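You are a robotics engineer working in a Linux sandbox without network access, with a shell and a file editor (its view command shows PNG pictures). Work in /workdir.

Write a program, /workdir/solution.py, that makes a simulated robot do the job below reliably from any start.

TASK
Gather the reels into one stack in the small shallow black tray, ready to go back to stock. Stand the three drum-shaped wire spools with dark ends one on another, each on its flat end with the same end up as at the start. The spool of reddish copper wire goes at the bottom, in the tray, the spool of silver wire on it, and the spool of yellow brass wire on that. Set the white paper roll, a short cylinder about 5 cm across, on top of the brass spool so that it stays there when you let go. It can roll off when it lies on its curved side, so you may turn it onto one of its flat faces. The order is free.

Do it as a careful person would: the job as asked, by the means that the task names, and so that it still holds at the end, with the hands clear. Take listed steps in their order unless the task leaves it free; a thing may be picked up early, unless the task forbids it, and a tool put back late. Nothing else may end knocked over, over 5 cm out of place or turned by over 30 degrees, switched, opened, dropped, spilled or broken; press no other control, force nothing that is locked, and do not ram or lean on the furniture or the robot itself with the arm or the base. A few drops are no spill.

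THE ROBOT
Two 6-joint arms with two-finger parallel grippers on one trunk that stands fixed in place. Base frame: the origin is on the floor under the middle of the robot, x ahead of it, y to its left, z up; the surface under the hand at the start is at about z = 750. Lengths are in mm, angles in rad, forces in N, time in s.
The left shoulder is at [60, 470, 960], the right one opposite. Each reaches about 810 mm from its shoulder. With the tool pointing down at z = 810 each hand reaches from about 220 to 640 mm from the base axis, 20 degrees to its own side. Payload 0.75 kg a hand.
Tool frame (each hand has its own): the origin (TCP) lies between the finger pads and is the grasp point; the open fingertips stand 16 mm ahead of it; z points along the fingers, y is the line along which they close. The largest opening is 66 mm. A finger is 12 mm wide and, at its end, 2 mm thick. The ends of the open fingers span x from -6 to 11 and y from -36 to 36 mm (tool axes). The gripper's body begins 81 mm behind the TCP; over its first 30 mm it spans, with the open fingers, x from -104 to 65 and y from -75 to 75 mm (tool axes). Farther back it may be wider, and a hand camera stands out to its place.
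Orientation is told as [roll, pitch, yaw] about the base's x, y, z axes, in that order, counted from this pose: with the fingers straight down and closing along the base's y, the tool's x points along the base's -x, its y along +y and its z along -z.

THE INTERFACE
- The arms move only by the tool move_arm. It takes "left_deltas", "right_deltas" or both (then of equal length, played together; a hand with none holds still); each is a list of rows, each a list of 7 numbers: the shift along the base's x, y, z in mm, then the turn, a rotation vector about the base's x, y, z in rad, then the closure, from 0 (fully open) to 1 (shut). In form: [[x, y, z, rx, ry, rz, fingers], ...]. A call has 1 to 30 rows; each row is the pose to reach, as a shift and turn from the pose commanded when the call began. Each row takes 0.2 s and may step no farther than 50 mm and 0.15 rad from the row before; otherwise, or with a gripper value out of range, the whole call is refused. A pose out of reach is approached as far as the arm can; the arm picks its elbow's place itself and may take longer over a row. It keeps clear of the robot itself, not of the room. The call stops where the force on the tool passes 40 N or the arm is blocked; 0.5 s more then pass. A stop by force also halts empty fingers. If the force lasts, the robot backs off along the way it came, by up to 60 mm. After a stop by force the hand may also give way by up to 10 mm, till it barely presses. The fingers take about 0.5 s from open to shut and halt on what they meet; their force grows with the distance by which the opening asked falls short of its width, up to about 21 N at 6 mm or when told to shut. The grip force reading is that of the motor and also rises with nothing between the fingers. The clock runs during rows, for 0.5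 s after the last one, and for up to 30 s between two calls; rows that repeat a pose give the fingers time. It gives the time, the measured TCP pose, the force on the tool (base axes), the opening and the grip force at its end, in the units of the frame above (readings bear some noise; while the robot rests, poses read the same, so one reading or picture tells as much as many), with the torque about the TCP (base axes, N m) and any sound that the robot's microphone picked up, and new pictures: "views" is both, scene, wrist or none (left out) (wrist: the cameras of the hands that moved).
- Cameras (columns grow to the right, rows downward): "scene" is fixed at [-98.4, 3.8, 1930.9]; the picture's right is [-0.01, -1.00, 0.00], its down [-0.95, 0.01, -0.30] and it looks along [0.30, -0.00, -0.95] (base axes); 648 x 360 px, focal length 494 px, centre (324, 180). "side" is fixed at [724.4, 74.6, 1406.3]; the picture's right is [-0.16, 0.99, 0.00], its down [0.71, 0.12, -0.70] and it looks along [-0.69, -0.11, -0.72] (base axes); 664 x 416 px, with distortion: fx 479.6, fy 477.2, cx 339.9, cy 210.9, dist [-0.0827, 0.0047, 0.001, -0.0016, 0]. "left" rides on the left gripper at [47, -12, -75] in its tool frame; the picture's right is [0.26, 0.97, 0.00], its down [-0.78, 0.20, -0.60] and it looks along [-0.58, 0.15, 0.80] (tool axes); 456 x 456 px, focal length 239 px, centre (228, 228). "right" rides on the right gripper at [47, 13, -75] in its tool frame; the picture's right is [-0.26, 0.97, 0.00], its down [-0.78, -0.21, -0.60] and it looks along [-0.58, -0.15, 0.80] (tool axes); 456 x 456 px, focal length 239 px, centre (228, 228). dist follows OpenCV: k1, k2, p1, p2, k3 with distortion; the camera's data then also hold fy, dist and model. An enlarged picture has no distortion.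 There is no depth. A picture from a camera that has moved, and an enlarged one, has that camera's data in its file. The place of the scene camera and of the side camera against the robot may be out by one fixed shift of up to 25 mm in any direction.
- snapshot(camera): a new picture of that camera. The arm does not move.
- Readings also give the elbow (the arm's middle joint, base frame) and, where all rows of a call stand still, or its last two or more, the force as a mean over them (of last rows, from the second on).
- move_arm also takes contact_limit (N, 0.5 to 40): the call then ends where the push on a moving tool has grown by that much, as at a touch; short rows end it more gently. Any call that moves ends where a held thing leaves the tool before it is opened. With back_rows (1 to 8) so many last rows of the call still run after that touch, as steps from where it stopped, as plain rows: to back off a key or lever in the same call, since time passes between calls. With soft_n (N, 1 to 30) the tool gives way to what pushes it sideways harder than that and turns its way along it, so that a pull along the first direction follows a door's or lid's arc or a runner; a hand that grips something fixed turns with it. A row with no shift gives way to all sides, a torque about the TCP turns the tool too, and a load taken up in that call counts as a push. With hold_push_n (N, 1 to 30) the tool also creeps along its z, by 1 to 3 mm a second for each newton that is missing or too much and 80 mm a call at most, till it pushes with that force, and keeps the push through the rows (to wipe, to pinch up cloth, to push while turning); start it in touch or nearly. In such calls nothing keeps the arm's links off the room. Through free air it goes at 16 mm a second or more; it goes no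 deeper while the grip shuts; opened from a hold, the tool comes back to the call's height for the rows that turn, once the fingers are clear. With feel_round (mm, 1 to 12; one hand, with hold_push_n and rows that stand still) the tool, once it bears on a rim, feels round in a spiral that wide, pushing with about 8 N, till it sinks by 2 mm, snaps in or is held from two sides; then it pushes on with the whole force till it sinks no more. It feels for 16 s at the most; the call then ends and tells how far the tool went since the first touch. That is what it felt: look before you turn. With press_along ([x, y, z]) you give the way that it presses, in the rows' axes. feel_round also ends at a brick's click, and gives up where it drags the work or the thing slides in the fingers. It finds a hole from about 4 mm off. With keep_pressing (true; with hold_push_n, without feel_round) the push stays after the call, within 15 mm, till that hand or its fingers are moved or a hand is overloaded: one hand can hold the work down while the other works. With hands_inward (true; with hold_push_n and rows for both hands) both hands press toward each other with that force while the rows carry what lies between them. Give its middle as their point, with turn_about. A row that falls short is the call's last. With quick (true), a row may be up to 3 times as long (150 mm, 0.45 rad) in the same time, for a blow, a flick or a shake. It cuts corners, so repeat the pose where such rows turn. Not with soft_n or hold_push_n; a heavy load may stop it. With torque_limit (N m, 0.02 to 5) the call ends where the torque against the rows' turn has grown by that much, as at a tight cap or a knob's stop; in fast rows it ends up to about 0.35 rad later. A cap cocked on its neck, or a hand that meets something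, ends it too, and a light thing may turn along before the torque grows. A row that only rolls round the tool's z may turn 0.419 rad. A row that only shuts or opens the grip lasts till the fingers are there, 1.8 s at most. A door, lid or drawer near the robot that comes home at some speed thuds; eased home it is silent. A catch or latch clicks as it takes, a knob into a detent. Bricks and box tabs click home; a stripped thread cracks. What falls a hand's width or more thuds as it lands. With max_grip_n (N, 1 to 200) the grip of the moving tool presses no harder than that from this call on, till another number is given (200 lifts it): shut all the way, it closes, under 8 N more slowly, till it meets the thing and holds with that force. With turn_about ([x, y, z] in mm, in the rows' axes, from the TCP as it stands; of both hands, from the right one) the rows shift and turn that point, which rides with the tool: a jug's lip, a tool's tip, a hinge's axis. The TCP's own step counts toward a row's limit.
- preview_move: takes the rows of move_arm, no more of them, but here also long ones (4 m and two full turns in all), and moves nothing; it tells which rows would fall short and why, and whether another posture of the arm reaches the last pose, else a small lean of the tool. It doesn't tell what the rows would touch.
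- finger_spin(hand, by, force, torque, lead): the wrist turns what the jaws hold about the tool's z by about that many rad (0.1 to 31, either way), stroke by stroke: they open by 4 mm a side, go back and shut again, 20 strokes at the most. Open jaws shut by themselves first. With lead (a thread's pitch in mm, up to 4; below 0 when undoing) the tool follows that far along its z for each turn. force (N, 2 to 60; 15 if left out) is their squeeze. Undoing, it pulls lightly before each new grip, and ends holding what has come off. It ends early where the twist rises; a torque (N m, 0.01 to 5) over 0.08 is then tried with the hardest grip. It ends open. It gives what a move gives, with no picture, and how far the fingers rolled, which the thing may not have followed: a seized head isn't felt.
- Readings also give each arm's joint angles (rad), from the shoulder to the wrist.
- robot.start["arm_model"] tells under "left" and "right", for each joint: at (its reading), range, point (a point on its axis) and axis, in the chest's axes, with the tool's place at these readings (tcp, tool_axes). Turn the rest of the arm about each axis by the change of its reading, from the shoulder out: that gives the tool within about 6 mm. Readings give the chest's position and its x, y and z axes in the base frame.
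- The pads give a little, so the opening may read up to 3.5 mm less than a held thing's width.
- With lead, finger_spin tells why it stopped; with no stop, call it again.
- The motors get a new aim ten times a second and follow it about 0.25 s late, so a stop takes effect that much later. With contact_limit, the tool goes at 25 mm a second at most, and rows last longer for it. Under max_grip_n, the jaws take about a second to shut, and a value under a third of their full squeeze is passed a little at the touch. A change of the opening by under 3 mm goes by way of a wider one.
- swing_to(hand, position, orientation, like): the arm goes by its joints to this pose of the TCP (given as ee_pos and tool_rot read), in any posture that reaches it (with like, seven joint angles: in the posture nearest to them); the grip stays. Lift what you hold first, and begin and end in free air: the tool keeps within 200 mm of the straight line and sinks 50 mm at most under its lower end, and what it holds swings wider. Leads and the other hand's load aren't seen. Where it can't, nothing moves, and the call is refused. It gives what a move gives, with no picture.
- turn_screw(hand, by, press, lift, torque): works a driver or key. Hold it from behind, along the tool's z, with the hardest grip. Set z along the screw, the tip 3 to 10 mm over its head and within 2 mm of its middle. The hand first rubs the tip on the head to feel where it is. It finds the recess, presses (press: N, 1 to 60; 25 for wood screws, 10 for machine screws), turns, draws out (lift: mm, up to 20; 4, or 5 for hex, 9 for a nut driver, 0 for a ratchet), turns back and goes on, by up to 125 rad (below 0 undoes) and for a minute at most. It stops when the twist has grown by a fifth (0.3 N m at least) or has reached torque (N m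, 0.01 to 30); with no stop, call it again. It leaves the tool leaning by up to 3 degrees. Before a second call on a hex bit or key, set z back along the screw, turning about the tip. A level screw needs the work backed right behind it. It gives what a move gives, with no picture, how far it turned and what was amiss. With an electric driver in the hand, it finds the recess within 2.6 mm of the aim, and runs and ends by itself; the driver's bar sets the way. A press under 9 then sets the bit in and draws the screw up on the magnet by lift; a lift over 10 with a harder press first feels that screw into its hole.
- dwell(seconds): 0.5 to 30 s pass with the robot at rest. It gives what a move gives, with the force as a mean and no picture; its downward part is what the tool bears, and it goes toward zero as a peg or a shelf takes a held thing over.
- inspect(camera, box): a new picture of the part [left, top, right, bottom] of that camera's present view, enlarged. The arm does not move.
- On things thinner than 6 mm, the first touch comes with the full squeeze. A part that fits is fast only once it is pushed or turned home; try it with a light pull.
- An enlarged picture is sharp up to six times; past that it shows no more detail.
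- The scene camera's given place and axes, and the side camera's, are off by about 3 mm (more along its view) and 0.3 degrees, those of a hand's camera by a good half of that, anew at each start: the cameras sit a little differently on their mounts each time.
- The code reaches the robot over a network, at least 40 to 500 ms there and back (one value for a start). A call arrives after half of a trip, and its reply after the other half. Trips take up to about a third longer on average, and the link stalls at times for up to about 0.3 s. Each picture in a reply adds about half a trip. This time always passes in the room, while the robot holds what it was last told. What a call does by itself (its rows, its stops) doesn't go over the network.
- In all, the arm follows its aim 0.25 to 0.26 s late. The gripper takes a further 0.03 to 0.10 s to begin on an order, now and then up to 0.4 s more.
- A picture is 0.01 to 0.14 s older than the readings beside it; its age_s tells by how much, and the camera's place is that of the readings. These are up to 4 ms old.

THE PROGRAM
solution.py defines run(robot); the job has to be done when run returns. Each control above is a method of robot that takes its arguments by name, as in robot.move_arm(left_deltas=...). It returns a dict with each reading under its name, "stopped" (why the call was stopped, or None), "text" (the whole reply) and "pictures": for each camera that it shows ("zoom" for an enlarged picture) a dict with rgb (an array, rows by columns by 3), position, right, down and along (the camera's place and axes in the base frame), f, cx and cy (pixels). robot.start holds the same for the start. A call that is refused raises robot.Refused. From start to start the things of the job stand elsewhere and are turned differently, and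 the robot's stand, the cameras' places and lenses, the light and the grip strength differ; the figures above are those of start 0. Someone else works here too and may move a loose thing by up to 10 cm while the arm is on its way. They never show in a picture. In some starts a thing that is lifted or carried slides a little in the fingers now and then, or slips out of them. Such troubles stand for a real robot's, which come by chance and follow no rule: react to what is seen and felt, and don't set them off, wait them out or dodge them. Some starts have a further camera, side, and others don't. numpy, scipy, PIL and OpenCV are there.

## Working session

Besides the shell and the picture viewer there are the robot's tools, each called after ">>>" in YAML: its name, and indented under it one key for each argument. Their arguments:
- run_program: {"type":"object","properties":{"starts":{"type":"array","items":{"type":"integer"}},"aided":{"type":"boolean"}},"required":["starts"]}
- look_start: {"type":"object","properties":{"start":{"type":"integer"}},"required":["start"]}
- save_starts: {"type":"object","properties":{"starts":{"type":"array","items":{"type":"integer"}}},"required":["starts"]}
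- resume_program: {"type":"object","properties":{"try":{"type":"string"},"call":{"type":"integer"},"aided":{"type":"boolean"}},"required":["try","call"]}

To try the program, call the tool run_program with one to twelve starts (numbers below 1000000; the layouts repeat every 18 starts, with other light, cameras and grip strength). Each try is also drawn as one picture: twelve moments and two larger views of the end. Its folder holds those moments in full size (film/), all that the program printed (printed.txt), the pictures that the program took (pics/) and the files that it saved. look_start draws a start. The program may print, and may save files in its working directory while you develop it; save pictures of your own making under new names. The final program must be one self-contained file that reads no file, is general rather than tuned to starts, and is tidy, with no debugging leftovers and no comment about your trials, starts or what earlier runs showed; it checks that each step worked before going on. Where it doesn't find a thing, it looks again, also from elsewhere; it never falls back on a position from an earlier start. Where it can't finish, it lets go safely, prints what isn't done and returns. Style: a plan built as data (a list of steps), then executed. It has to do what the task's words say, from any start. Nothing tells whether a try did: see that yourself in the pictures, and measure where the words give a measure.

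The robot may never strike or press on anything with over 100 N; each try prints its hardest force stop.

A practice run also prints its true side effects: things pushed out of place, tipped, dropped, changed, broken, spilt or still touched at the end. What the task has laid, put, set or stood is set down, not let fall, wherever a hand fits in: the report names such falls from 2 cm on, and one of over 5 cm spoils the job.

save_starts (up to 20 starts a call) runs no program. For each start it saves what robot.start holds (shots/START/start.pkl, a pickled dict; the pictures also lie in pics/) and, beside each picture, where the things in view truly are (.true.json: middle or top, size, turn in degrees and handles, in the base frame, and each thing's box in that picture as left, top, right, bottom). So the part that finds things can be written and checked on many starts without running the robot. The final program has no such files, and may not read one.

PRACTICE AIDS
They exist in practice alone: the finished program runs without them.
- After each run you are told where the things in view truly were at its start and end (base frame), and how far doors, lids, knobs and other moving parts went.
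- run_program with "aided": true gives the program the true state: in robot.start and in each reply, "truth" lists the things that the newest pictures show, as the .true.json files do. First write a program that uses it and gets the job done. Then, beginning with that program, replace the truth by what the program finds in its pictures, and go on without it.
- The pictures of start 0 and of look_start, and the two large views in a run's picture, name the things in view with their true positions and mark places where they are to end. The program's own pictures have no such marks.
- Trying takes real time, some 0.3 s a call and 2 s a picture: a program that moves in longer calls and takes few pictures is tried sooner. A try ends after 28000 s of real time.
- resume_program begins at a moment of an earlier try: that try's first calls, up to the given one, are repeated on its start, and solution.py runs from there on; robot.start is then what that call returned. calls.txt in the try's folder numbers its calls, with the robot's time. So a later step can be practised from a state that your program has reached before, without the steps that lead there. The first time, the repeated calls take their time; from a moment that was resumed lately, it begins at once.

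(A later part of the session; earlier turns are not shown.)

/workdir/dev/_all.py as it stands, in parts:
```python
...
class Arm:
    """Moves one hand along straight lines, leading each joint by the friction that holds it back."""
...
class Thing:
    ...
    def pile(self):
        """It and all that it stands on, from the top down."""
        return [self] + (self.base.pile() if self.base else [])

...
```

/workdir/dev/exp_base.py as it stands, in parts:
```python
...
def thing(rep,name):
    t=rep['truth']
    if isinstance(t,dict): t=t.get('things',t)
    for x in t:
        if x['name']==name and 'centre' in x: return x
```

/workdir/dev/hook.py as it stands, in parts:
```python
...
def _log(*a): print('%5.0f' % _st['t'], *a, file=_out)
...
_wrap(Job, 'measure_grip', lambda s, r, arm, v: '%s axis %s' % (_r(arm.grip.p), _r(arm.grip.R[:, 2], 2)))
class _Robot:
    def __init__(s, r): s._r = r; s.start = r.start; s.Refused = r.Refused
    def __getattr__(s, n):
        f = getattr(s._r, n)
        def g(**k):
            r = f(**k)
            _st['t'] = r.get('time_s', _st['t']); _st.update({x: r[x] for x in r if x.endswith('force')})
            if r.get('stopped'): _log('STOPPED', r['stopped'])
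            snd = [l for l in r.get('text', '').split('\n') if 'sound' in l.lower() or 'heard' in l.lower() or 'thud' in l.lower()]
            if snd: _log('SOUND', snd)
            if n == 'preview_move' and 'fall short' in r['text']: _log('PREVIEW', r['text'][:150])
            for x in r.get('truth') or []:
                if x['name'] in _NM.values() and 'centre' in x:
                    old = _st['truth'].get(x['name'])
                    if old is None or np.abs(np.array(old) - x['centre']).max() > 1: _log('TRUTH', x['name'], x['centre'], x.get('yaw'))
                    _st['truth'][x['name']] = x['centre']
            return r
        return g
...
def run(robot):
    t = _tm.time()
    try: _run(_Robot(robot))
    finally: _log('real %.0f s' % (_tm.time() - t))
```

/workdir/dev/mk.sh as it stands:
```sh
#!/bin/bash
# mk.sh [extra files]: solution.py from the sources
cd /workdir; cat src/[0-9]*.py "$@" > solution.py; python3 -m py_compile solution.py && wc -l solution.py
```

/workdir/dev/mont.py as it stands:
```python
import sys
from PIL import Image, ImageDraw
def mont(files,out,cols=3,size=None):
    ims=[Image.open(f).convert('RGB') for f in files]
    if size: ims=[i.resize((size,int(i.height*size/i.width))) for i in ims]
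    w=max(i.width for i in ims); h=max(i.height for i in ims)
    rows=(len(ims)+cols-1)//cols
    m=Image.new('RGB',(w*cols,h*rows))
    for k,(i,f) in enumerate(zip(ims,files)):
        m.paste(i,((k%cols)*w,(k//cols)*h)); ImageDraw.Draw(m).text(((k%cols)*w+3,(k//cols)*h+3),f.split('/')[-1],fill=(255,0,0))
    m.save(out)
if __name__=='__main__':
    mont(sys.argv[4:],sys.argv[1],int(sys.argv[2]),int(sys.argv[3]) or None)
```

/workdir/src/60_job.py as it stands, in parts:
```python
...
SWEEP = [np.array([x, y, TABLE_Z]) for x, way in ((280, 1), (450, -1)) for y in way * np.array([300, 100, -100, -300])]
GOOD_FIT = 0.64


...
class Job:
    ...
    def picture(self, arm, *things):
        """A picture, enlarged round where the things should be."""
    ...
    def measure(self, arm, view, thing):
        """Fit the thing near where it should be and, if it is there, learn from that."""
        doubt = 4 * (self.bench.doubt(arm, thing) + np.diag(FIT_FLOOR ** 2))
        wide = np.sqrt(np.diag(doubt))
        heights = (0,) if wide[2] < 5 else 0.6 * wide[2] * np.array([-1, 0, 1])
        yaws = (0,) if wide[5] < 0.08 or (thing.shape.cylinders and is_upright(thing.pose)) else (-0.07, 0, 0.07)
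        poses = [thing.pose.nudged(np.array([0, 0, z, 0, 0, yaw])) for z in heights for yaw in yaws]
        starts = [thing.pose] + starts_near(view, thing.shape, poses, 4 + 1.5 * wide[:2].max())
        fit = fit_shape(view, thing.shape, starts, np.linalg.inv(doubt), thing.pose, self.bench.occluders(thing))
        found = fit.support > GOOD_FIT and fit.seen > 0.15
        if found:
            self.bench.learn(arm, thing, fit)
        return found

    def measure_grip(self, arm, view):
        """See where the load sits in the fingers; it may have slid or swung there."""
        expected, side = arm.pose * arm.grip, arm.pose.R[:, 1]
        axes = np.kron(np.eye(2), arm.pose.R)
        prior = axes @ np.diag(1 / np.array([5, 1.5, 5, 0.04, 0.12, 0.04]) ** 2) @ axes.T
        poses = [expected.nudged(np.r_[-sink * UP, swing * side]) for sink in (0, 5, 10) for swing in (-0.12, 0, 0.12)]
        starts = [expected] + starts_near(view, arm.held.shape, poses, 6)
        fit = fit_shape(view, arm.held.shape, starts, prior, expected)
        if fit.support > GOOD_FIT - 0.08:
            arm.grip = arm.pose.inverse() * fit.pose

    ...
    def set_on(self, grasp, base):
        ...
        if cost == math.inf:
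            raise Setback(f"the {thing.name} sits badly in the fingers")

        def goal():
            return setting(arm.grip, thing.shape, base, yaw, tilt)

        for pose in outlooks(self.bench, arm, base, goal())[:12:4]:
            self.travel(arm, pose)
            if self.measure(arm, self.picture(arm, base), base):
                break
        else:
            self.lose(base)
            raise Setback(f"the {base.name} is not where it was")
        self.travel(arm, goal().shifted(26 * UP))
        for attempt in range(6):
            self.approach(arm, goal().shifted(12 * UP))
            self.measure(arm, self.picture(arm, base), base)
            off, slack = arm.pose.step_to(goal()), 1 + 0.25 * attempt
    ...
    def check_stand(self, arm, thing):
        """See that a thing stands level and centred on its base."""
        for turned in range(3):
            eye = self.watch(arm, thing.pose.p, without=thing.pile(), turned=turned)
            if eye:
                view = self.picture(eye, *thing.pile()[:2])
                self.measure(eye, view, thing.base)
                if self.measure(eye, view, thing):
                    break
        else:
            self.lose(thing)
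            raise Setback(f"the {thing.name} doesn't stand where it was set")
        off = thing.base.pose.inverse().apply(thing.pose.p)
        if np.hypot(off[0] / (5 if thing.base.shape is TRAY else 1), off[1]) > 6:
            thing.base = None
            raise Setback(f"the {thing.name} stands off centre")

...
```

```bash
cd /workdir; cut -c1-170 runs/006_start18/out.txt | head -90
```

```text
    5 TRUTH copper wire spool [294.0, 57.0, 763.0] 128.0
    5 TRUTH silver wire spool [242.0, -50.0, 763.0] -133.0
    5 TRUTH brass wire spool [357.0, 169.0, 763.0] 148.0
    5 TRUTH tag roll [336.0, -179.0, 775.0] -161.0
    5 TRUTH black tray [396.0, -20.0, 758.0] -89.0
   10     v000 fit_resting  Tray   sup 0.89 seen 1.00 d [3.2 -1.4 -3.9] [0.9 0.6 1.4] sd [10.0 10.0 6.0]
   10     v001 fit_resting  Spool  sup 0.82 seen 1.00 d [2.0 0.9 -1.8] [0.2 0.1 0.1] sd [10.0 10.0 6.0]
   10     v002 fit_resting  Spool  sup 0.80 seen 1.00 d [-1.4 0.3 4.9] [0.3 0.1 -0.1] sd [10.0 10.0 6.0]
   10     v003 fit_resting  Spool  sup 0.80 seen 1.00 d [1.4 0.4 -2.5] [0.2 0.0 0.1] sd [10.0 10.0 6.0]
   10     v004 fit_resting  Roll   sup 0.89 seen 1.00 d [2.3 -2.4 -6.8] [0.1 -0.1 4.5] sd [10.0 10.0 6.0]
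   10 examine  [343 -185 768]
   24    travel r to [251 -277 895] off [-2.9 -3.5 2.0] 0.4deg gap 66.0
   24     v005 calibrate    Finger sup 0.98 seen 1.00 d [-2.8 1.5 1.2] [0.0 -0.0 -0.1] sd [1.2 1.2 1.2]
   24     v006 fit_resting  Roll   sup 0.83 seen 1.00 d [-5.2 -4.2 6.5] [0.9 -2.8 3.9] sd [10.0 10.0 6.0]
   24 examine  [247 -55 760]
   28    travel r to [194 -173 895] off [-0.3 -0.0 0.0] 0.6deg gap 66.0
   28     v007 fit_resting  Spool  sup 0.75 seen 1.00 d [-0.4 -0.7 1.7] [-0.2 -0.6 -0.1] sd [10.0 10.0 6.0]
   28 examine  [402 -25 746]
   31    travel r to [323 -128 895] off [-3.8 0.4 -5.9] 0.2deg gap 66.0
   31     v008 fit_resting  Tray   sup 0.90 seen 1.00 d [-0.5 1.2 -1.5] [-0.6 0.1 6.1] sd [10.0 10.0 6.0]
   31 examine  [299 52 761]
   34    travel r to [245 -66 895] off [0.6 -1.6 -2.2] 0.5deg gap 66.0
   34     v009 fit_resting  Spool  sup 0.78 seen 1.00 d [-0.2 -0.7 1.0] [0.2 -0.3 0.0] sd [10.0 10.0 6.0]
   34 examine  [362 164 761]
   44    travel l to [271 257 895] off [-2.5 2.0 0.5] 0.3deg gap 66.0
   44     v010 calibrate    Finger sup 0.96 seen 1.00 d [3.4 0.1 1.6] [0.0 -0.0 0.0] sd [1.2 1.2 1.2]
   44     v011 fit_resting  Spool  sup 0.83 seen 0.99 d [0.7 0.1 -0.4] [0.3 1.2 0.1] sd [10.0 10.0 6.0]
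   44 take right yaw 2.06 tilt 0.30 tip 0.0 copper spool
   55    travel r to [287 62 845] off [-6.2 -4.6 -18.8] 2.9deg gap 66.0
   55     v012 measure      Spool  sup 0.77 seen 0.99 d [-7.4 1.2 -1.9] [-0.7 0.7 -0.7] sd [9.4 4.0 5.1]
   57    approach r to [283 63 805] off [-2.0 0.9 1.5] 0.5deg gap 66.0
   57     v013 measure      Spool  sup 0.77 seen 0.99 d [-0.5 -0.0 0.4] [-0.0 0.2 0.4] sd [1.8 1.4 2.0]
   60    lower True z off -1.6 gap 66.0 F [-0.7, -0.2, 4.6]
   62    set_fingers gap 55.5 grip 32.6 at [283.1 63.4 772.5]
   63 TRUTH copper wire spool [294.0, 56.0, 779.0] 128.0
   63     v014 measure_grip Spool  sup 0.74 seen 0.81 d [-0.3 0.2 0.2] [0.1 0.1 -0.0] sd [1.4 2.2 2.5]
   63    measure_grip [6.4 0.2 7.8] axis [-0.29 -0.00 -0.96]
   63 set_on right yaw 2.06 tilt 0.30 tip 0.0 tray
   70 TRUTH copper wire spool [400.0, -18.0, 831.0] 12.0
   70    travel r to [392 -17 831] off [0.9 2.9 9.6] 3.0deg gap 55.5
   70     v015 measure_grip Spool  sup 0.62 seen 0.81 d [-0.0 0.0 -0.0] [0.0 -0.0 -0.0] sd [2.5 0.8 2.5]
   70    measure_grip [6.4 0.2 7.8] axis [-0.29 -0.00 -0.96]
   70     v016 measure      Tray   sup 0.96 seen 0.52 d [-1.7 2.3 -0.0] [0.7 0.0 0.4] sd [4.7 5.1 4.7]
   72 TRUTH copper wire spool [396.0, -19.0, 799.0] 11.0
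   72    travel r to [392 -16 802] off [-1.0 0.6 7.2] 0.7deg gap 55.5
   74 TRUTH copper wire spool [396.0, -20.0, 779.0] 11.0
   74    approach r to [392 -16 788] off [-1.7 0.2 0.4] 0.2deg gap 55.5
   74     v017 measure_grip Spool  sup 0.56 seen 0.81 d [-0.1 -0.0 0.0] [0.0 0.0 -0.0] sd [2.5 0.8 2.5]
   74    measure_grip [6.4 0.2 7.8] axis [-0.29 -0.00 -0.96]
   74     v018 measure      Tray   sup 0.87 seen 0.54 d [-0.6 0.1 -0.1] [0.4 -0.5 0.2] sd [1.7 1.8 2.0]
   77 TRUTH copper wire spool [397.0, -19.0, 767.0] 11.0
   77    lower True z off 0.5 gap 55.5 F [-5.1, -6.6, 9.3]
   78    set_fingers gap 66.0 grip 0.1 at [391.1 -16.8 773.4]
   80 check_stand right copper spool
   85    travel r to [312 -121 897] off [1.3 2.5 5.5] 1.4deg gap 66.0
   85     v019 measure      Tray   sup 0.88 seen 1.00 d [2.7 -2.7 0.8] [-0.4 0.0 -0.4] sd [5.2 5.2 5.2]
   85     v020 measure      Spool  sup 0.51 seen 1.00 d [3.1 -2.9 1.3] [0.1 -0.1 -0.4] sd [9.3 8.4 1.9]
   90    travel r to [258 -22 897] off [1.3 -0.1 7.8] 2.0deg gap 66.0
   90     v021 measure      Tray   sup 0.88 seen 0.85 d [-1.3 1.3 0.9] [0.0 -0.2 0.0] sd [4.7 4.9 5.0]
   90     v022 measure      Spool  sup 0.62 seen 1.00 d [-1.7 1.7 1.9] [0.2 -0.0 -0.1] sd [9.4 8.3 1.9]
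   96    travel r to [423 -141 897] off [-0.8 1.0 4.7] 2.1deg gap 66.0
   96     v023 measure      Tray   sup 0.88 seen 1.00 d [1.4 -2.7 -1.6] [-0.6 0.2 -0.0] sd [5.4 4.8 5.3]
   96     v024 measure      Spool  sup 0.47 seen 1.00 d [1.3 -2.2 -1.8] [0.1 0.4 -0.1] sd [9.3 8.3 1.9]
   96 lose copper spool
   96 PRINT While trying to stand the copper spool on the tray: the copper spool doesn't stand where it was set.
   96 recover 
  102    travel r to [346 -139 980] off [1.0 -1.1 0.2] 1.2deg gap 66.0
  102     v025 fit_resting  Spool  sup 0.53 seen 1.00 d [0.6 -0.3 0.6] [0.2 0.1 0.0] sd [10.0 10.0 6.0]
  102     v026 fit_resting  Spool  sup 0.53 seen 0.99 d [-0.3 -0.3 0.6] [0.2 0.2 0.1] sd [10.0 10.0 6.0]
  102     v027 fit_resting  Spool  sup 0.31 seen 0.44 d [-1.1 2.0 0.2] [-2.8 -0.2 4.4] sd [10.0 10.0 6.0]
  102     v028 fit_resting  Spool  sup 0.52 seen 0.99 d [0.3 -0.7 0.5] [0.2 0.1 0.1] sd [10.0 10.0 6.0]
  102     v029 fit_resting  Spool  sup 0.53 seen 0.99 d [-0.3 -0.5 0.6] [0.2 0.2 0.0] sd [10.0 10.0 6.0]
  113     v030 fit_resting  Spool  sup 0.58 seen 0.99 d [1.2 -0.3 -3.0] [0.3 0.1 0.1] sd [10.0 10.0 6.0]
  113     v031 fit_resting  Spool  sup 0.31 seen 1.00 d [-2.2 -0.3 6.6] [1.6 -0.1 -2.7] sd [10.0 10.0 6.0]
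  113     v032 fit_resting  Spool  sup 0.31 seen 0.97 d [2.5 1.2 6.8] [-2.7 -0.0 0.1] sd [10.0 10.0 6.0]
  113     v033 fit_resting  Spool  sup 0.25 seen 1.00 d [4.7 2.3 -9.1] [-0.5 -0.0 3.5] sd [10.0 10.0 6.0]
  113     v034 fit_resting  Spool  sup 0.34 seen 0.99 d [-1.4 0.7 4.0] [2.2 -0.9 0.7] sd [10.0 10.0 6.0]
  113     v035 fit_resting  Spool  sup 0.25 seen 1.00 d [1.5 -2.3 -5.4] [-0.1 -1.4 0.2] sd [10.0 10.0 6.0]
  123    travel l to [177 380 980] off [4.9 -1.0 5.6] 1.1deg gap 66.0
  129    travel l to [214 212 980] off [-3.8 1.5 -0.8] 0.4deg gap 66.0
  129     v036 fit_resting  Spool  sup 0.59 seen 0.99 d [0.9 -0.5 -0.7] [0.2 0.1 0.1] sd [10.0 10.0 6.0]
  129 examine  [404 -11 766]
  135    travel l to [329 94 895] off [-6.3 2.0 -4.3] 0.6deg gap 66.0
  135     v037 fit_resting  Spool  sup 0.61 seen 0.99 d [0.9 0.1 -0.6] [0.1 0.1 0.1] sd [10.0 10.0 6.0]
  140    travel l to [274 -5 895] off [-0.5 0.9 -2.6] 1.1deg gap 66.0
  140     v038 fit_resting  Spool  sup 0.68 seen 1.00 d [0.7 -0.6 -0.5] [0.2 -0.0 -0.0] sd [10.0 10.0 6.0]
  152    travel r to [326 -115 895] off [-4.7 -3.2 7.1] 1.1deg gap 66.0
  152     v039 fit_resting  Spool  sup 0.52 seen 1.00 d [-1.0 -0.8 0.4] [0.3 0.2 0.0] sd [10.0 10.0 6.0]
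  157    travel r to [214 -212 980] off [3.4 3.4 5.8] 0.7deg gap 66.0
  157     v040 fit_resting  Spool  sup 0.56 seen 1.00 d [-0.8 -2.1 1.4] [0.2 0.2 -0.0] sd [10.0 10.0 6.0]
```

View /workdir/runs/006_start18/film.png

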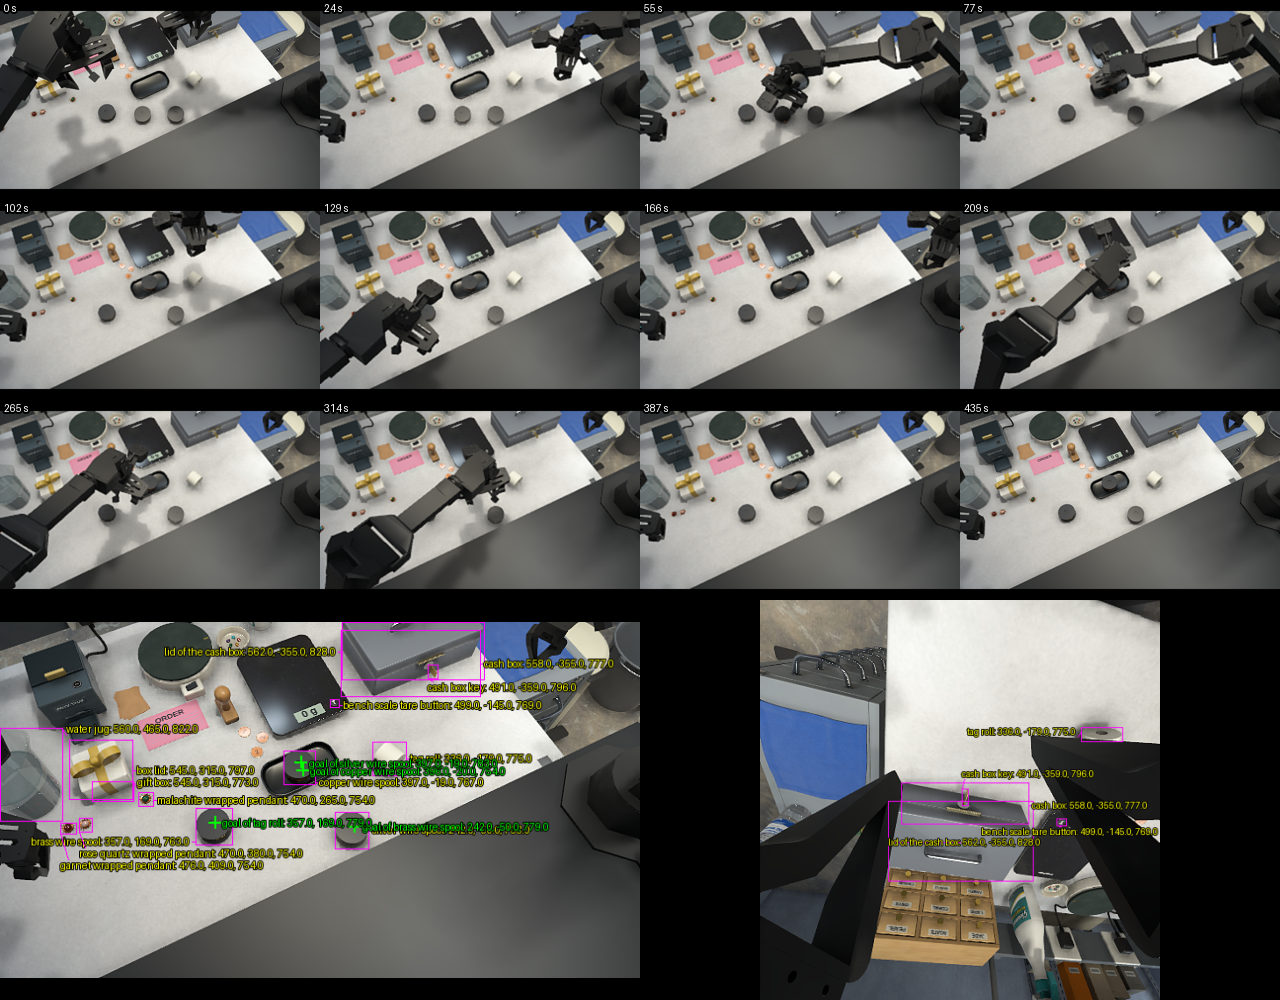

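```bash
cd /workdir/runs/006_start18; python3 ../../dev/mont.py /workdir/view/a.png 4 340 v012.jpg v013.jpg v014.jpg v015.jpg v016.jpg v017.jpg v018.jpg v019.jpg v020.jpg v022.jpg v024.jpg v025.jpg
```

```text
(no output)
```

View /workdir/view/a.png

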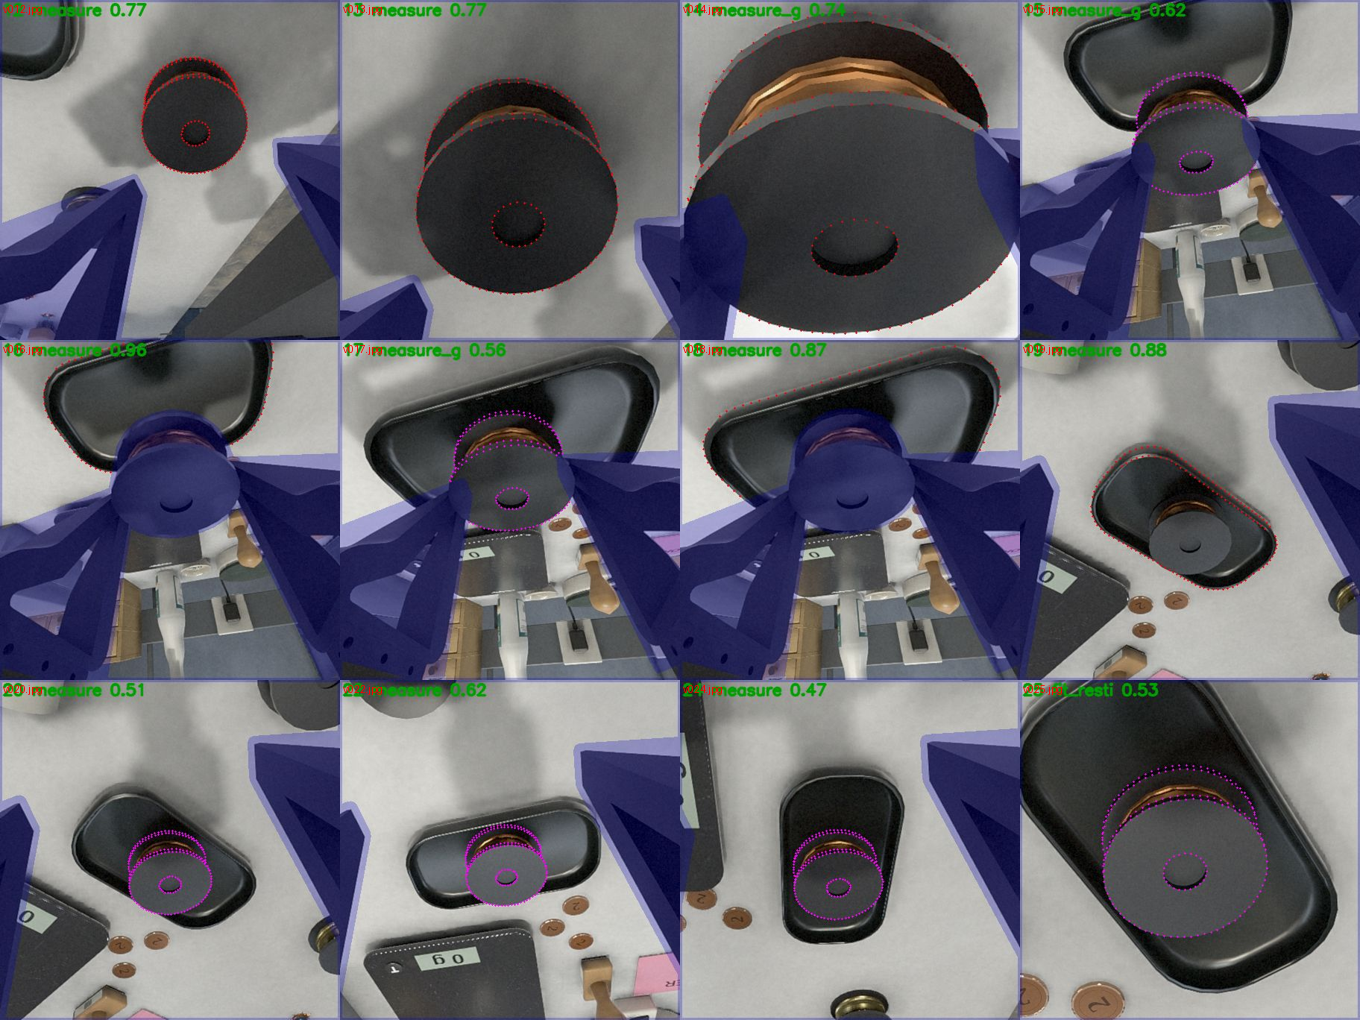

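```bash
cd /workdir; python3 - <<'E'
import re
p='src/60_job.py'; s=open(p).read()
s=s.replace("GOOD_FIT = 0.64\n","GOOD_FIT, DIM_FIT = 0.64, 0.42    # the support that an outline needs against the bench, and against the tray\n")
s=s.replace("found = fit.support > GOOD_FIT and fit.seen > 0.15","found = fit.support > (DIM_FIT if thing.base else GOOD_FIT) and fit.seen > 0.15")
s=s.replace("if fit.support > GOOD_FIT - 0.08:","if fit.support > DIM_FIT:")
s=s.replace('''    def measure_grip(self''','''    def measure_pile(self, arm, top):
        """Measure a thing and all that it stands on; returns the lowest of them that isn't seen, if any."""
        view = self.picture(arm, *top.pile())
        unseen = [thing for thing in top.pile()[::-1] if not self.measure(arm, view, thing)]
        return unseen[0] if top in unseen else None

    def measure_grip(self''')
s=s.replace("if self.measure(arm, self.picture(arm, base), base):","if not self.measure_pile(arm, base):")
s=s.replace("            self.measure(arm, self.picture(arm, base), base)\n","            self.measure_pile(arm, base)\n")
s=s.replace('''            if eye:
                view = self.picture(eye, *thing.pile()[:2])
                self.measure(eye, view, thing.base)
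                if self.measure(eye, view, thing):
                    break
''','''            if eye and not self.measure_pile(eye, thing):
                break
''')
open(p,'w').write(s)
p='dev/hook.py'; s=open(p).read()
s=s.replace("class _Robot:",'''_moves = []
_send = Arm.send
def _send2(self, aims, **k):
    q0, sag = self.q.copy(), self.sag.copy()
    r = _send(self, aims, **k)
    _moves.append(dict(t=_st['t'], side=self.side, q0=q0, q=self.q.copy(), sag=sag, aims=[(a.p, a.R) for a in aims], read=(self.read.p, self.read.R), held=self.held and self.held.name, stopped=r, force=_st.get(self.side + '_force')))
    return r
Arm.send = _send2
class _Robot:''')
s=s.replace("    finally: _log(","    finally: _pk.dump((_moves, {k: v for k, v in robot.start.items() if k != 'pictures'}), open('moves.pkl', 'wb')); _log(")
open(p,'w').write(s)
E
dev/mk.sh dev/hook.py
```

```text
1382 solution.py
```

>>> run_program:
  starts: [18,19]
  aided: true

```text
start 18: the program ran to its end; ended at 234 s after 123 calls; force stops 0; side effects: none; picture: runs/007_start18/film.png
truly, at the start (base frame, mm): copper wire spool middle [294.0, 57.0, 763.0], turned 128.0 degrees; black tray top [396.0, -20.0, 754.0], turned -89.0 degrees; silver wire spool middle [242.0, -50.0, 763.0], turned -133.0 degrees; brass wire spool middle [357.0, 169.0, 763.0], turned 148.0 degrees; tag roll middle [336.0, -179.0, 775.0], turned -161.0 degrees; black tray middle [396.0, -20.0, 758.0], turned -89.0 degrees; bench scale tare button middle [499.0, -145.0, 769.0], slid to -0.0 (shut 0.0, open 2.0); coin middle [472.0, 38.0, 751.0], turned -90.0 degrees; coin middle [498.0, 15.0, 751.0], turned -20.0 degrees; bench scale middle [585.0, -90.0, 759.0], turned -90.0 degrees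; malachite wrapped pendant middle [470.0, 265.0, 754.0], turned -90.0 degrees; coin middle [526.0, 42.0, 751.0], turned 50.0 degrees; cash box key middle [491.0, -359.0, 796.0], turned to 0.0 degrees (shut 0.0, open 90.0); lid of the cash box middle [562.0, -355.0, 828.0], turned to -0.0 degrees (shut 0.0, open 100.0); box lid middle [545.0, 315.0, 797.0], turned -90.0 degrees; rubber stamp middle [585.0, 55.0, 789.0], turned 0.0 degrees
truly, at the end (base frame, mm): copper wire spool middle [397.0, -18.0, 767.0], turned 12.0 degrees; black tray top [396.0, -20.0, 754.0], turned -89.0 degrees; silver wire spool middle [398.0, -19.0, 793.0], turned 59.0 degrees; brass wire spool middle [398.0, -21.0, 819.0], turned 70.0 degrees; tag roll middle [401.0, -18.0, 852.0], turned 124.0 degrees; cash box key middle [491.0, -359.0, 796.0], turned to 0.0 degrees (shut 0.0, open 90.0); rose quartz wrapped pendant middle [470.0, 380.0, 754.0], turned -90.0 degrees; garnet wrapped pendant middle [476.0, 409.0, 754.0], turned -90.0 degrees; lid of the cash box middle [562.0, -355.0, 828.0], turned to -0.0 degrees (shut 0.0, open 100.0); water jug middle [560.0, 465.0, 822.0], turned 110.0 degrees; box lid middle [545.0, 315.0, 797.0], turned -90.0 degrees; malachite wrapped pendant middle [470.0, 265.0, 754.0], turned -90.0 degrees; gift box middle [545.0, 315.0, 773.0], turned -90.0 degrees; cash box middle [558.0, -355.0, 777.0], turned -90.0 degrees; bench scale tare button middle [499.0, -145.0, 769.0], slid to -0.0 (shut 0.0, open 2.0)
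truly, parts that move: bench scale tare button slides from 0 (shut) to 2 (open) mm: -0 at the start, -0 to -0 on the way, -0 at the end; cash box key turns from 0 (shut) to 90 (open) degrees: 0 at the start, 0 to 0 on the way, 0 at the end; lid of the cash box turns from 0 (shut) to 100 (open) degrees: -0 at the start, -0 to -0 on the way, -0 at the end; turntable switch turns from -12 (shut) to 12 (open) degrees: -12 at the start, -12 to -12 on the way, -12 at the end
The stack stands.

start 19: the program ran to its end; ended at 307 s after 179 calls; force stops 0; side effects: none; picture: runs/007_start19/film.png
truly, at the start (base frame, mm): copper wire spool middle [220.0, -8.0, 763.0], turned 102.0 degrees; black tray top [393.0, -23.0, 754.0], turned -93.0 degrees; silver wire spool middle [279.0, -104.0, 763.0], turned 35.0 degrees; brass wire spool middle [317.0, 156.0, 763.0], turned -117.0 degrees; tag roll middle [306.0, -332.0, 775.0], turned 130.0 degrees; black tray middle [393.0, -23.0, 758.0], turned -93.0 degrees; malachite wrapped pendant middle [470.0, 215.0, 754.0], turned -90.0 degrees; bench scale tare button middle [499.0, -195.0, 769.0], slid to -0.0 (shut 0.0, open 2.0); coin middle [472.0, -12.0, 751.0], turned -90.0 degrees; box lid middle [545.0, 265.0, 797.0], turned -90.0 degrees; coin middle [498.0, -35.0, 751.0], turned -20.0 degrees; coin middle [526.0, -8.0, 751.0], turned 50.0 degrees; gift box middle [545.0, 265.0, 773.0], turned -90.0 degrees; rubber stamp middle [585.0, 5.0, 789.0], turned 0.0 degrees; rose quartz wrapped pendant middle [470.0, 330.0, 754.0], turned -90.0 degrees; order card middle [605.0, 115.0, 751.0], turned -90.0 degrees
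truly, at the end (base frame, mm): copper wire spool middle [396.0, -23.0, 767.0], turned -69.0 degrees; black tray top [393.0, -23.0, 754.0], turned -93.0 degrees; silver wire spool middle [397.0, -23.0, 793.0], turned 57.0 degrees; brass wire spool middle [394.0, -21.0, 819.0], turned -39.0 degrees; tag roll middle [392.0, -22.0, 852.0], turned 12.0 degrees; cash box key middle [491.0, -409.0, 796.0], turned to 0.0 degrees (shut 0.0, open 90.0); garnet wrapped pendant middle [476.0, 359.0, 754.0], turned -90.0 degrees; rose quartz wrapped pendant middle [470.0, 330.0, 754.0], turned -90.0 degrees; lid of the cash box middle [562.0, -405.0, 828.0], turned to -0.0 degrees (shut 0.0, open 100.0); turquoise wrapped pendant middle [472.0, 477.0, 754.0], turned -90.0 degrees; water jug middle [560.0, 415.0, 822.0], turned 110.0 degrees; jewellery brush middle [490.0, 560.0, 767.0], turned -90.0 degrees; box lid middle [545.0, 265.0, 797.0], turned -90.0 degrees; cash box middle [558.0, -405.0, 777.0], turned -90.0 degrees; malachite wrapped pendant middle [470.0, 215.0, 754.0], turned -90.0 degrees; gift box middle [545.0, 265.0, 773.0], turned -90.0 degrees
truly, parts that move: bench scale tare button slides from 0 (shut) to 2 (open) mm: -0 at the start, -0 to -0 on the way, -0 at the end; cash box key turns from 0 (shut) to 90 (open) degrees: 0 at the start, 0 to 0 on the way, 0 at the end; lid of the cash box turns from 0 (shut) to 100 (open) degrees: -0 at the start, -0 to -0 on the way, -0 at the end; turntable switch turns from -12 (shut) to 12 (open) degrees: -12 at the start, -12 to -12 on the way, -12 at the end
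While trying to stand the copper spool on the tray: the hand doesn't come to rest over the copper spool.
While trying to stand the silver spool on the copper spool: the silver spool is not where it was.
While trying to stand the roll on the brass spool: the roll stands off centre.
The stack stands.
```

```bash
cd /workdir; cut -c1-150 runs/007_start19/out.txt | sed -n '22,200p' | grep -v measure_grip.\\[ 
```

```text
   34    travel r to [220 -152 895] off [3.2 -0.5 1.4] 0.5deg gap 65.9
   34     v009 fit_resting  Spool  sup 0.76 seen 1.00 d [-0.9 -0.3 0.9] [0.0 -0.1 0.1] sd [10.0 10.0 6.0]
   34 examine  [326 141 767]
   38    travel r to [274 22 895] off [-2.2 0.7 -2.0] 0.8deg gap 65.9
   38     v010 fit_resting  Spool  sup 0.76 seen 1.00 d [-0.7 0.4 -0.7] [-0.1 -0.0 0.0] sd [10.0 10.0 6.0]
   38 take right yaw 3.07 tilt 0.45 tip 0.0 copper spool
   46    travel r to [198 -5 845] off [-2.6 -2.9 -3.6] 2.5deg gap 65.9
   46     v011 measure      Spool  sup 0.81 seen 0.74 d [9.5 6.2 -0.8] [1.8 0.1 4.4] sd [10.1 5.6 4.4]
   49    approach r to [204 -3 805] off [0.1 -0.2 -0.8] 0.5deg gap 65.9
   49     v012 measure      Spool  sup 0.74 seen 1.00 d [0.3 -0.4 -0.1] [-0.2 0.3 -1.4] sd [1.9 1.6 1.9]
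   51    approach r to [204 -2 805] off [2.2 4.0 4.8] 1.1deg gap 65.9
   51     v013 measure      Spool  sup 0.70 seen 1.00 d [-0.3 -0.1 -0.2] [-0.1 0.2 -0.2] sd [0.9 0.8 1.0]
   54    approach r to [204 -2 805] off [0.2 1.8 -0.0] 0.3deg gap 65.9
   54     v014 measure      Spool  sup 0.70 seen 1.00 d [0.6 -0.4 0.5] [0.0 0.2 -0.5] sd [0.9 0.7 1.0]
   56    approach r to [204 -2 805] off [-0.7 1.6 0.4] 0.1deg gap 65.9
   56     v015 measure      Spool  sup 0.72 seen 0.99 d [-0.6 0.3 -0.3] [-0.0 0.0 0.3] sd [0.8 0.7 0.9]
   58    approach r to [204 -2 805] off [1.8 1.0 0.6] 0.1deg gap 65.9
   58     v016 measure      Spool  sup 0.72 seen 1.00 d [-0.0 0.0 -0.2] [-0.0 0.0 -0.1] sd [0.7 0.6 0.8]
   60    approach r to [204 -2 805] off [3.2 3.1 4.5] 1.2deg gap 65.9
   60     v017 measure      Spool  sup 0.69 seen 1.00 d [0.2 0.1 0.1] [0.0 0.0 -0.0] sd [0.8 0.7 0.9]
   60 PRINT While trying to stand the copper spool on the tray: the hand doesn't come to rest over the copper spool.
   60 recover 
   63 take right yaw 3.06 tilt 0.45 tip 0.0 copper spool
   65    travel r to [204 -2 845] off [-0.9 -2.4 0.5] 0.4deg gap 65.9
   65     v018 measure      Spool  sup 0.75 seen 0.91 d [0.0 -0.0 -0.0] [-0.0 -0.0 0.2] sd [1.6 1.5 1.6]
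   67    approach r to [204 -2 805] off [-2.0 -0.6 -1.1] 0.8deg gap 65.9
   67     v019 measure      Spool  sup 0.69 seen 1.00 d [0.1 0.1 -0.1] [-0.0 0.1 0.0] sd [1.5 1.3 1.6]
   71 TRUTH copper wire spool [221.0, -4.0, 763.0] 103.0
   71    lower True z off 0.4 gap 65.9 F [-0.7, 0.5, 4.4]
   73 TRUTH copper wire spool [221.0, 0.0, 763.0] 103.0
   73    set_fingers gap 56.7 grip 29.0 at [206.7 4.4 775.1]
   74 TRUTH copper wire spool [223.0, 3.0, 787.0] 103.0
   74     v020 measure_grip Spool  sup 0.64 seen 0.80 d [-0.3 -0.4 0.0] [0.0 0.1 0.0] sd [2.5 0.8 2.5]
   74 set_on right yaw 3.06 tilt 0.45 tip 0.0 tray
   79 TRUTH copper wire spool [297.0, -11.0, 801.0] 17.0
   84 TRUTH copper wire spool [365.0, -19.0, 830.0] -68.0
   84    travel r to [353 -16 834] off [-1.3 3.3 8.9] 3.0deg gap 56.7
   84     v021 measure_grip Spool  sup 0.77 seen 0.79 d [-0.1 -0.0 -0.0] [0.0 0.0 0.0] sd [2.5 0.8 2.5]
   84     v022 measure      Tray   sup 0.80 seen 0.65 d [-2.2 -1.9 0.4] [-0.6 -0.3 -0.3] sd [5.2 5.7 4.8]
   86 TRUTH copper wire spool [392.0, -24.0, 796.0] -69.0
   86    travel r to [383 -15 805] off [-1.2 -1.2 2.8] 0.4deg gap 56.7
   88 TRUTH copper wire spool [393.0, -24.0, 780.0] -69.0
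   88    approach r to [383 -15 791] off [-0.2 -0.6 0.8] 0.2deg gap 56.7
   88     v023 measure_grip Spool  sup 0.70 seen 0.79 d [0.0 0.0 -0.0] [0.0 0.1 -0.0] sd [2.5 0.8 2.5]
   88     v024 measure      Tray   sup 0.79 seen 0.54 d [0.5 0.4 -0.1] [-0.2 -0.9 -0.3] sd [1.9 2.0 2.3]
   90 TRUTH copper wire spool [396.0, -23.0, 767.0] -69.0
   90    lower True z off 0.2 gap 56.7 F [-7.9, -15.7, 7.6]
   91    set_fingers gap 65.9 grip 0.0 at [384.1 -14.6 777.6]
   93 check_stand right copper spool
   98    travel r to [308 -120 897] off [0.7 3.6 5.1] 1.3deg gap 65.9
   98     v025 measure      Tray   sup 0.87 seen 1.00 d [2.2 -0.3 0.9] [-0.2 -0.1 0.1] sd [5.0 4.9 5.1]
   98     v026 measure      Spool  sup 0.57 seen 1.00 d [2.7 -0.4 1.0] [-0.1 -0.5 -0.2] sd [9.2 8.2 1.9]
   98 take right yaw 2.56 tilt 0.30 tip 0.0 silver spool
  105    travel r to [263 -96 845] off [-1.7 -1.1 0.3] 1.8deg gap 65.9
  105     v027 measure      Spool  sup 0.83 seen 1.00 d [1.1 1.4 -0.1] [0.2 -0.1 0.5] sd [5.0 4.6 3.8]
  108 TRUTH silver wire spool [304.0, -8.0, 763.0] 32.0
  108    approach r to [263 -96 805] off [1.2 -0.4 0.6] 0.4deg gap 65.9
  108     v028 measure      Spool  sup 0.06 seen 0.99 d [-2.9 0.6 0.2] [-0.1 0.2 0.8] sd [1.7 1.6 1.7]
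  108 lose silver spool
  108 PRINT While trying to stand the silver spool on the copper spool: the silver spool is not where it was.
  108 recover 
  115    travel r to [203 -212 980] off [1.3 3.8 2.5] 2.3deg gap 65.9
  115     v029 fit_resting  Spool  sup 0.80 seen 1.00 d [-0.4 0.7 -0.4] [-0.2 0.0 0.0] sd [10.0 10.0 6.0]
  115 examine  [287 -4 763]
  121    travel r to [230 -120 895] off [-3.7 -6.2 1.8] 0.2deg gap 65.9
  121     v030 fit_resting  Spool  sup 0.78 seen 1.00 d [-0.4 -0.4 -0.0] [-0.2 -0.0 0.0] sd [10.0 10.0 6.0]
  121 take right yaw -0.08 tilt 0.15 tip 0.0 silver spool
  126    travel r to [292 -3 845] off [-2.3 -0.7 -7.5] 1.2deg gap 65.9
  126     v031 measure      Spool  sup 0.81 seen 0.99 d [-1.3 0.5 0.3] [-0.2 0.1 -0.3] sd [4.5 4.1 4.6]
  129    approach r to [292 -3 805] off [-1.9 1.8 0.0] 0.2deg gap 65.9
  129     v032 measure      Spool  sup 0.80 seen 1.00 d [0.2 0.2 -0.3] [-0.2 0.1 -0.2] sd [1.4 1.3 1.6]
  131    approach r to [292 -3 805] off [0.3 0.0 -1.2] 0.3deg gap 65.9
  131     v033 measure      Spool  sup 0.80 seen 0.99 d [0.0 -0.0 -0.2] [-0.1 0.0 -0.3] sd [0.8 0.8 1.0]
  133    lower True z off 1.3 gap 65.9 F [1.0, 3.4, 4.7]
  134    set_fingers gap 56.7 grip 28.8 at [292.1 -3.6 774.6]
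  136 TRUTH silver wire spool [303.0, -10.0, 784.0] 32.0
  136     v034 measure_grip Spool  sup 0.72 seen 0.84 d [-0.4 0.3 0.0] [-0.1 0.0 -0.0] sd [2.5 0.8 2.5]
  136 set_on right yaw -0.08 tilt 0.15 tip 0.0 copper spool
  140 TRUTH silver wire spool [423.0, -91.0, 853.0] 56.0
  140    travel r to [414 -83 860] off [-0.7 1.4 5.0] 0.9deg gap 56.4
  140     v035 measure_grip Spool  sup 0.73 seen 0.83 d [-0.0 0.0 0.0] [-0.1 -0.1 -0.0] sd [2.4 1.1 2.5]
  140     v036 measure      Tray   sup 0.98 seen 0.38 d [-0.0 -0.7 0.3] [-0.2 0.2 0.1] sd [6.6 5.6 4.5]
  140     v037 measure      Spool  sup 0.57 seen 0.97 d [-2.4 -0.3 -0.7] [0.3 -0.0 -0.1] sd [1.1 1.1 1.6]
  143 TRUTH silver wire spool [399.0, -27.0, 816.0] 56.0
  143    travel r to [387 -13 831] off [2.1 -3.9 -3.6] 0.5deg gap 56.4
  145 TRUTH silver wire spool [398.0, -23.0, 808.0] 57.0
  145    approach r to [387 -13 817] off [1.3 0.5 2.5] 0.4deg gap 56.4
  145     v038 measure_grip Spool  sup 0.69 seen 0.84 d [0.0 0.0 0.0] [-0.0 -0.0 0.0] sd [2.4 1.1 2.5]
  145     v039 measure      Tray   sup 0.88 seen 0.65 d [0.5 -0.3 -0.1] [0.1 0.2 0.3] sd [2.8 2.6 3.1]
  145     v040 measure      Spool  sup 0.48 seen 0.57 d [-0.6 0.4 -0.0] [0.3 -0.6 0.5] sd [0.6 0.7 1.1]
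  147 TRUTH silver wire spool [396.0, -23.0, 804.0] 56.0
  147    approach r to [387 -13 817] off [-1.3 0.2 -1.8] 0.3deg gap 56.4
  147     v041 measure_grip Spool  sup 0.63 seen 0.84 d [-0.0 -0.0 0.1] [-0.0 -0.0 0.0] sd [2.4 1.1 2.5]
  147     v042 measure      Tray   sup 0.87 seen 0.64 d [-0.0 -0.1 0.1] [0.2 0.4 0.1] sd [0.9 0.9 1.2]
  147     v043 measure      Spool  sup 0.46 seen 0.50 d [-0.6 0.4 -0.4] [0.3 -0.7 -0.2] sd [0.5 0.6 1.0]
  150 TRUTH silver wire spool [396.0, -22.0, 793.0] 57.0
  150    lower True z off -0.5 gap 56.4 F [-2.1, -1.7, 6.0]
  151    set_fingers gap 65.9 grip 0.1 at [386.8 -12.7 803.5]
  153 check_stand right silver spool
  156    travel r to [307 -120 924] off [1.6 3.1 5.3] 0.6deg gap 65.9
  156     v044 measure      Tray   sup 0.84 seen 0.82 d [0.7 0.7 0.6] [0.0 0.4 -0.0] sd [4.9 4.8 5.1]
  156     v045 measure      Spool  sup 0.48 seen 0.64 d [0.1 1.0 -0.2] [0.3 0.1 0.4] sd [0.7 0.7 1.3]
  156     v046 measure      Spool  sup 0.63 seen 0.88 d [0.9 0.7 -0.1] [0.2 -0.2 -0.0] sd [5.3 5.2 1.9]
  156 take left yaw -2.11 tilt 0.30 tip 0.0 brass spool
  169    travel l to [298 159 845] off [-6.3 3.5 -3.0] 2.2deg gap 65.9
  169     v047 calibrate    Finger sup 0.91 seen 1.00 d [-0.1 0.8 2.6] [-0.0 0.0 0.1] sd [1.2 1.2 1.2]
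  169     v048 measure      Spool  sup 0.79 seen 1.00 d [16.8 -3.6 0.3] [0.8 0.0 5.5] sd [14.4 12.2 8.5]
  172    approach l to [303 157 805] off [-0.6 2.0 -1.0] 0.3deg gap 65.9
  172     v049 measure      Spool  sup 0.79 seen 1.00 d [0.2 -0.1 0.2] [0.6 0.8 -2.6] sd [2.0 1.9 1.8]
  174    approach l to [304 156 805] off [0.4 0.1 0.8] 0.6deg gap 65.9
  174     v050 measure      Spool  sup 0.76 seen 1.00 d [0.1 0.1 0.0] [0.3 0.2 0.1] sd [1.0 0.9 1.0]
  176    lower True z off -0.1 gap 65.9 F [2.1, -1.2, 6.4]
  178    set_fingers gap 56.2 grip 28.7 at [303.7 155.6 774.0]
  180 TRUTH brass wire spool [317.0, 156.0, 787.0] -116.0
  180     v051 measure_grip Spool  sup 0.72 seen 0.79 d [0.4 1.2 0.1] [0.2 0.2 0.0] sd [1.4 2.2 2.5]
  180 set_on left yaw -2.11 tilt 0.30 tip 0.0 silver spool
  185 TRUTH brass wire spool [415.0, 56.0, 878.0] -37.0
  185    travel l to [413 59 886] off [-4.0 -2.1 0.5] 2.5deg gap 56.2
  185     v052 measure_grip Spool  sup 0.71 seen 0.81 d [-0.1 0.1 0.0] [-0.1 -0.1 0.0] sd [2.0 1.7 2.5]
  185     v053 measure      Tray   sup 0.97 seen 0.34 d [-2.8 2.9 -5.7] [2.1 -0.2 -4.7] sd [7.8 8.5 6.0]
  185     v054 measure      Spool  sup 0.32 seen 0.45 d [-1.1 -0.9 1.9] [0.5 -0.1 0.6] sd [0.7 0.8 1.6]
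  185     v055 measure      Spool  sup 0.53 seen 0.89 d [-4.2 1.7 -5.8] [1.6 -0.1 2.7] sd [1.1 1.1 1.9]
  188 TRUTH brass wire spool [388.0, -21.0, 847.0] -37.0
  188    travel l to [388 -17 855] off [-1.2 -2.6 9.7] 1.1deg gap 56.2
  190 TRUTH brass wire spool [388.0, -19.0, 827.0] -37.0
  190    approach l to [388 -17 841] off [-0.6 -1.0 3.7] 0.4deg gap 56.2
  190     v056 measure_grip Spool  sup 0.62 seen 0.83 d [-0.0 -0.0 0.0] [0.0 0.1 -0.0] sd [2.0 1.7 2.5]
  190     v057 measure      Tray   sup 0.88 seen 0.52 d [7.3 -1.4 6.6] [0.9 -0.7 -3.9] sd [3.3 3.0 3.7]
  190     v058 measure      Spool  sup 0.07 seen 0.42 d [-1.0 0.2 -0.4] [0.0 0.6 -0.1] sd [0.6 0.6 1.1]
  190     v059 measure      Spool  sup 0.20 seen 0.44 d [1.9 0.3 0.5] [-0.2 -0.4 -0.4] sd [0.6 0.7 1.1]
  193 TRUTH brass wire spool [394.0, -18.0, 830.0] -39.0
  193    approach l to [388 -18 841] off [0.1 2.1 -0.1] 0.4deg gap 56.2
  193     v060 measure_grip Spool  sup 0.62 seen 0.84 d [0.0 -0.0 -0.0] [-0.1 -0.0 -0.0] sd [2.0 1.7 2.5]
  193     v061 measure      Tray   sup 0.90 seen 0.45 d [0.5 0.5 -0.2] [0.5 0.5 -1.2] sd [1.2 1.2 1.5]
  193     v062 measure      Spool  sup 0.42 seen 0.35 d [0.4 0.2 0.0] [-0.5 0.4 -0.5] sd [0.6 0.6 1.0]
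  193     v063 measure      Spool  sup 0.35 seen 0.49 d [0.6 -1.4 1.0] [-0.3 1.5 -0.8] sd [0.6 0.7 1.0]
  196 TRUTH brass wire spool [394.0, -20.0, 819.0] -39.0
  196    lower True z off 1.2 gap 56.2 F [-1.6, 1.2, 7.2]
  198    set_fingers gap 65.9 grip 0.2 at [388.8 -17.7 829.8]
  200 check_stand left brass spool
  202    travel l to [312 94 948] off [0.3 -1.6 0.7] 0.6deg gap 65.9
  202     v064 measure      Tray   sup 0.87 seen 0.76 d [-3.7 -0.6 -2.6] [0.5 1.0 -1.3] sd [5.3 4.9 4.8]
  202     v065 measure      Spool  sup 0.18 seen 0.47 d [0.6 0.0 1.2] [0.3 -0.0 -0.2] sd [0.6 0.7 1.4]
  202     v066 measure      Spool  sup 0.39 seen 0.58 d [-3.4 -1.1 0.6] [0.2 0.5 -0.4] sd [0.7 0.8 1.3]
  202     v067 measure      Spool  sup 0.74 seen 0.99 d [-4.7 0.0 -0.0] [0.5 1.5 0.1] sd [4.7 4.7 2.0]
  202 take right yaw 3.14 tilt -0.25 tip 1.6 roll
  215    travel r to [305 -333 869] off [-6.4 -1.3 -0.7] 1.7deg gap 65.9
  215     v068 measure      Roll   sup 0.83 seen 1.00 d [-2.4 -1.3 -0.9] [-0.6 -0.4 0.6] sd [5.8 4.2 3.0]
  217    approach r to [304 -333 829] off [0.2 -1.0 -1.0] 0.4deg gap 65.9
  217     v069 measure      Roll   sup 0.86 seen 0.99 d [-0.7 0.1 0.4] [-0.2 -0.3 0.0] sd [2.1 1.4 1.5]
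  220    lower True z off 0.7 gap 65.9 F [0.4, 0.3, 6.7]
  222 TRUTH tag roll [303.0, -334.0, 775.0] 131.0
  222    set_fingers gap 47.5 grip 29.2 at [301.4 -334.8 774.5]
  223 TRUTH tag roll [303.0, -334.0, 802.0] 131.0
  223     v070 measure_grip Roll   sup 0.91 seen 0.72 d [0.6 -0.4 0.2] [-0.2 -0.2 0.9] sd [1.7 1.9 2.5]
  223 set_on right yaw 3.14 tilt -0.25 tip 1.6 brass spool
  228 TRUTH tag roll [306.0, -155.0, 793.0] -160.0
  232 TRUTH tag roll [323.0, -2.0, 868.0] -114.0
  232    travel r to [310 7 888] off [0.1 -1.8 -15.8] 2.3deg gap 47.5
  232     v071 measure_grip Roll   sup 0.93 seen 0.79 d [-0.1 -0.0 -0.1] [0.0 -0.2 0.0] sd [2.3 1.1 2.5]
  232     v072 measure      Tray   sup 0.98 seen 0.16 d [-1.0 0.6 -1.4] [-0.2 0.1 0.3] sd [5.7 6.2 5.9]
  232     v073 measure      Spool  sup 0.60 seen 0.23 d [-2.1 2.2 0.8] [-0.5 0.1 -0.0] sd [2.7 2.0 1.4]
  232     v074 measure      Spool  sup 0.66 seen 0.38 d [-0.8 -0.2 -0.4] [-1.2 -0.3 -0.3] sd [1.4 0.7 1.1]
  232     v075 measure      Spool  sup 0.72 seen 1.00 d [1.0 2.6 -0.2] [-0.9 -1.1 0.9] sd [1.2 1.0 1.3]
  235 TRUTH tag roll [391.0, -18.0, 878.0] -17.0
  235    travel r to [382 -13 884] off [-0.7 -0.6 0.7] 0.5deg gap 47.5
```

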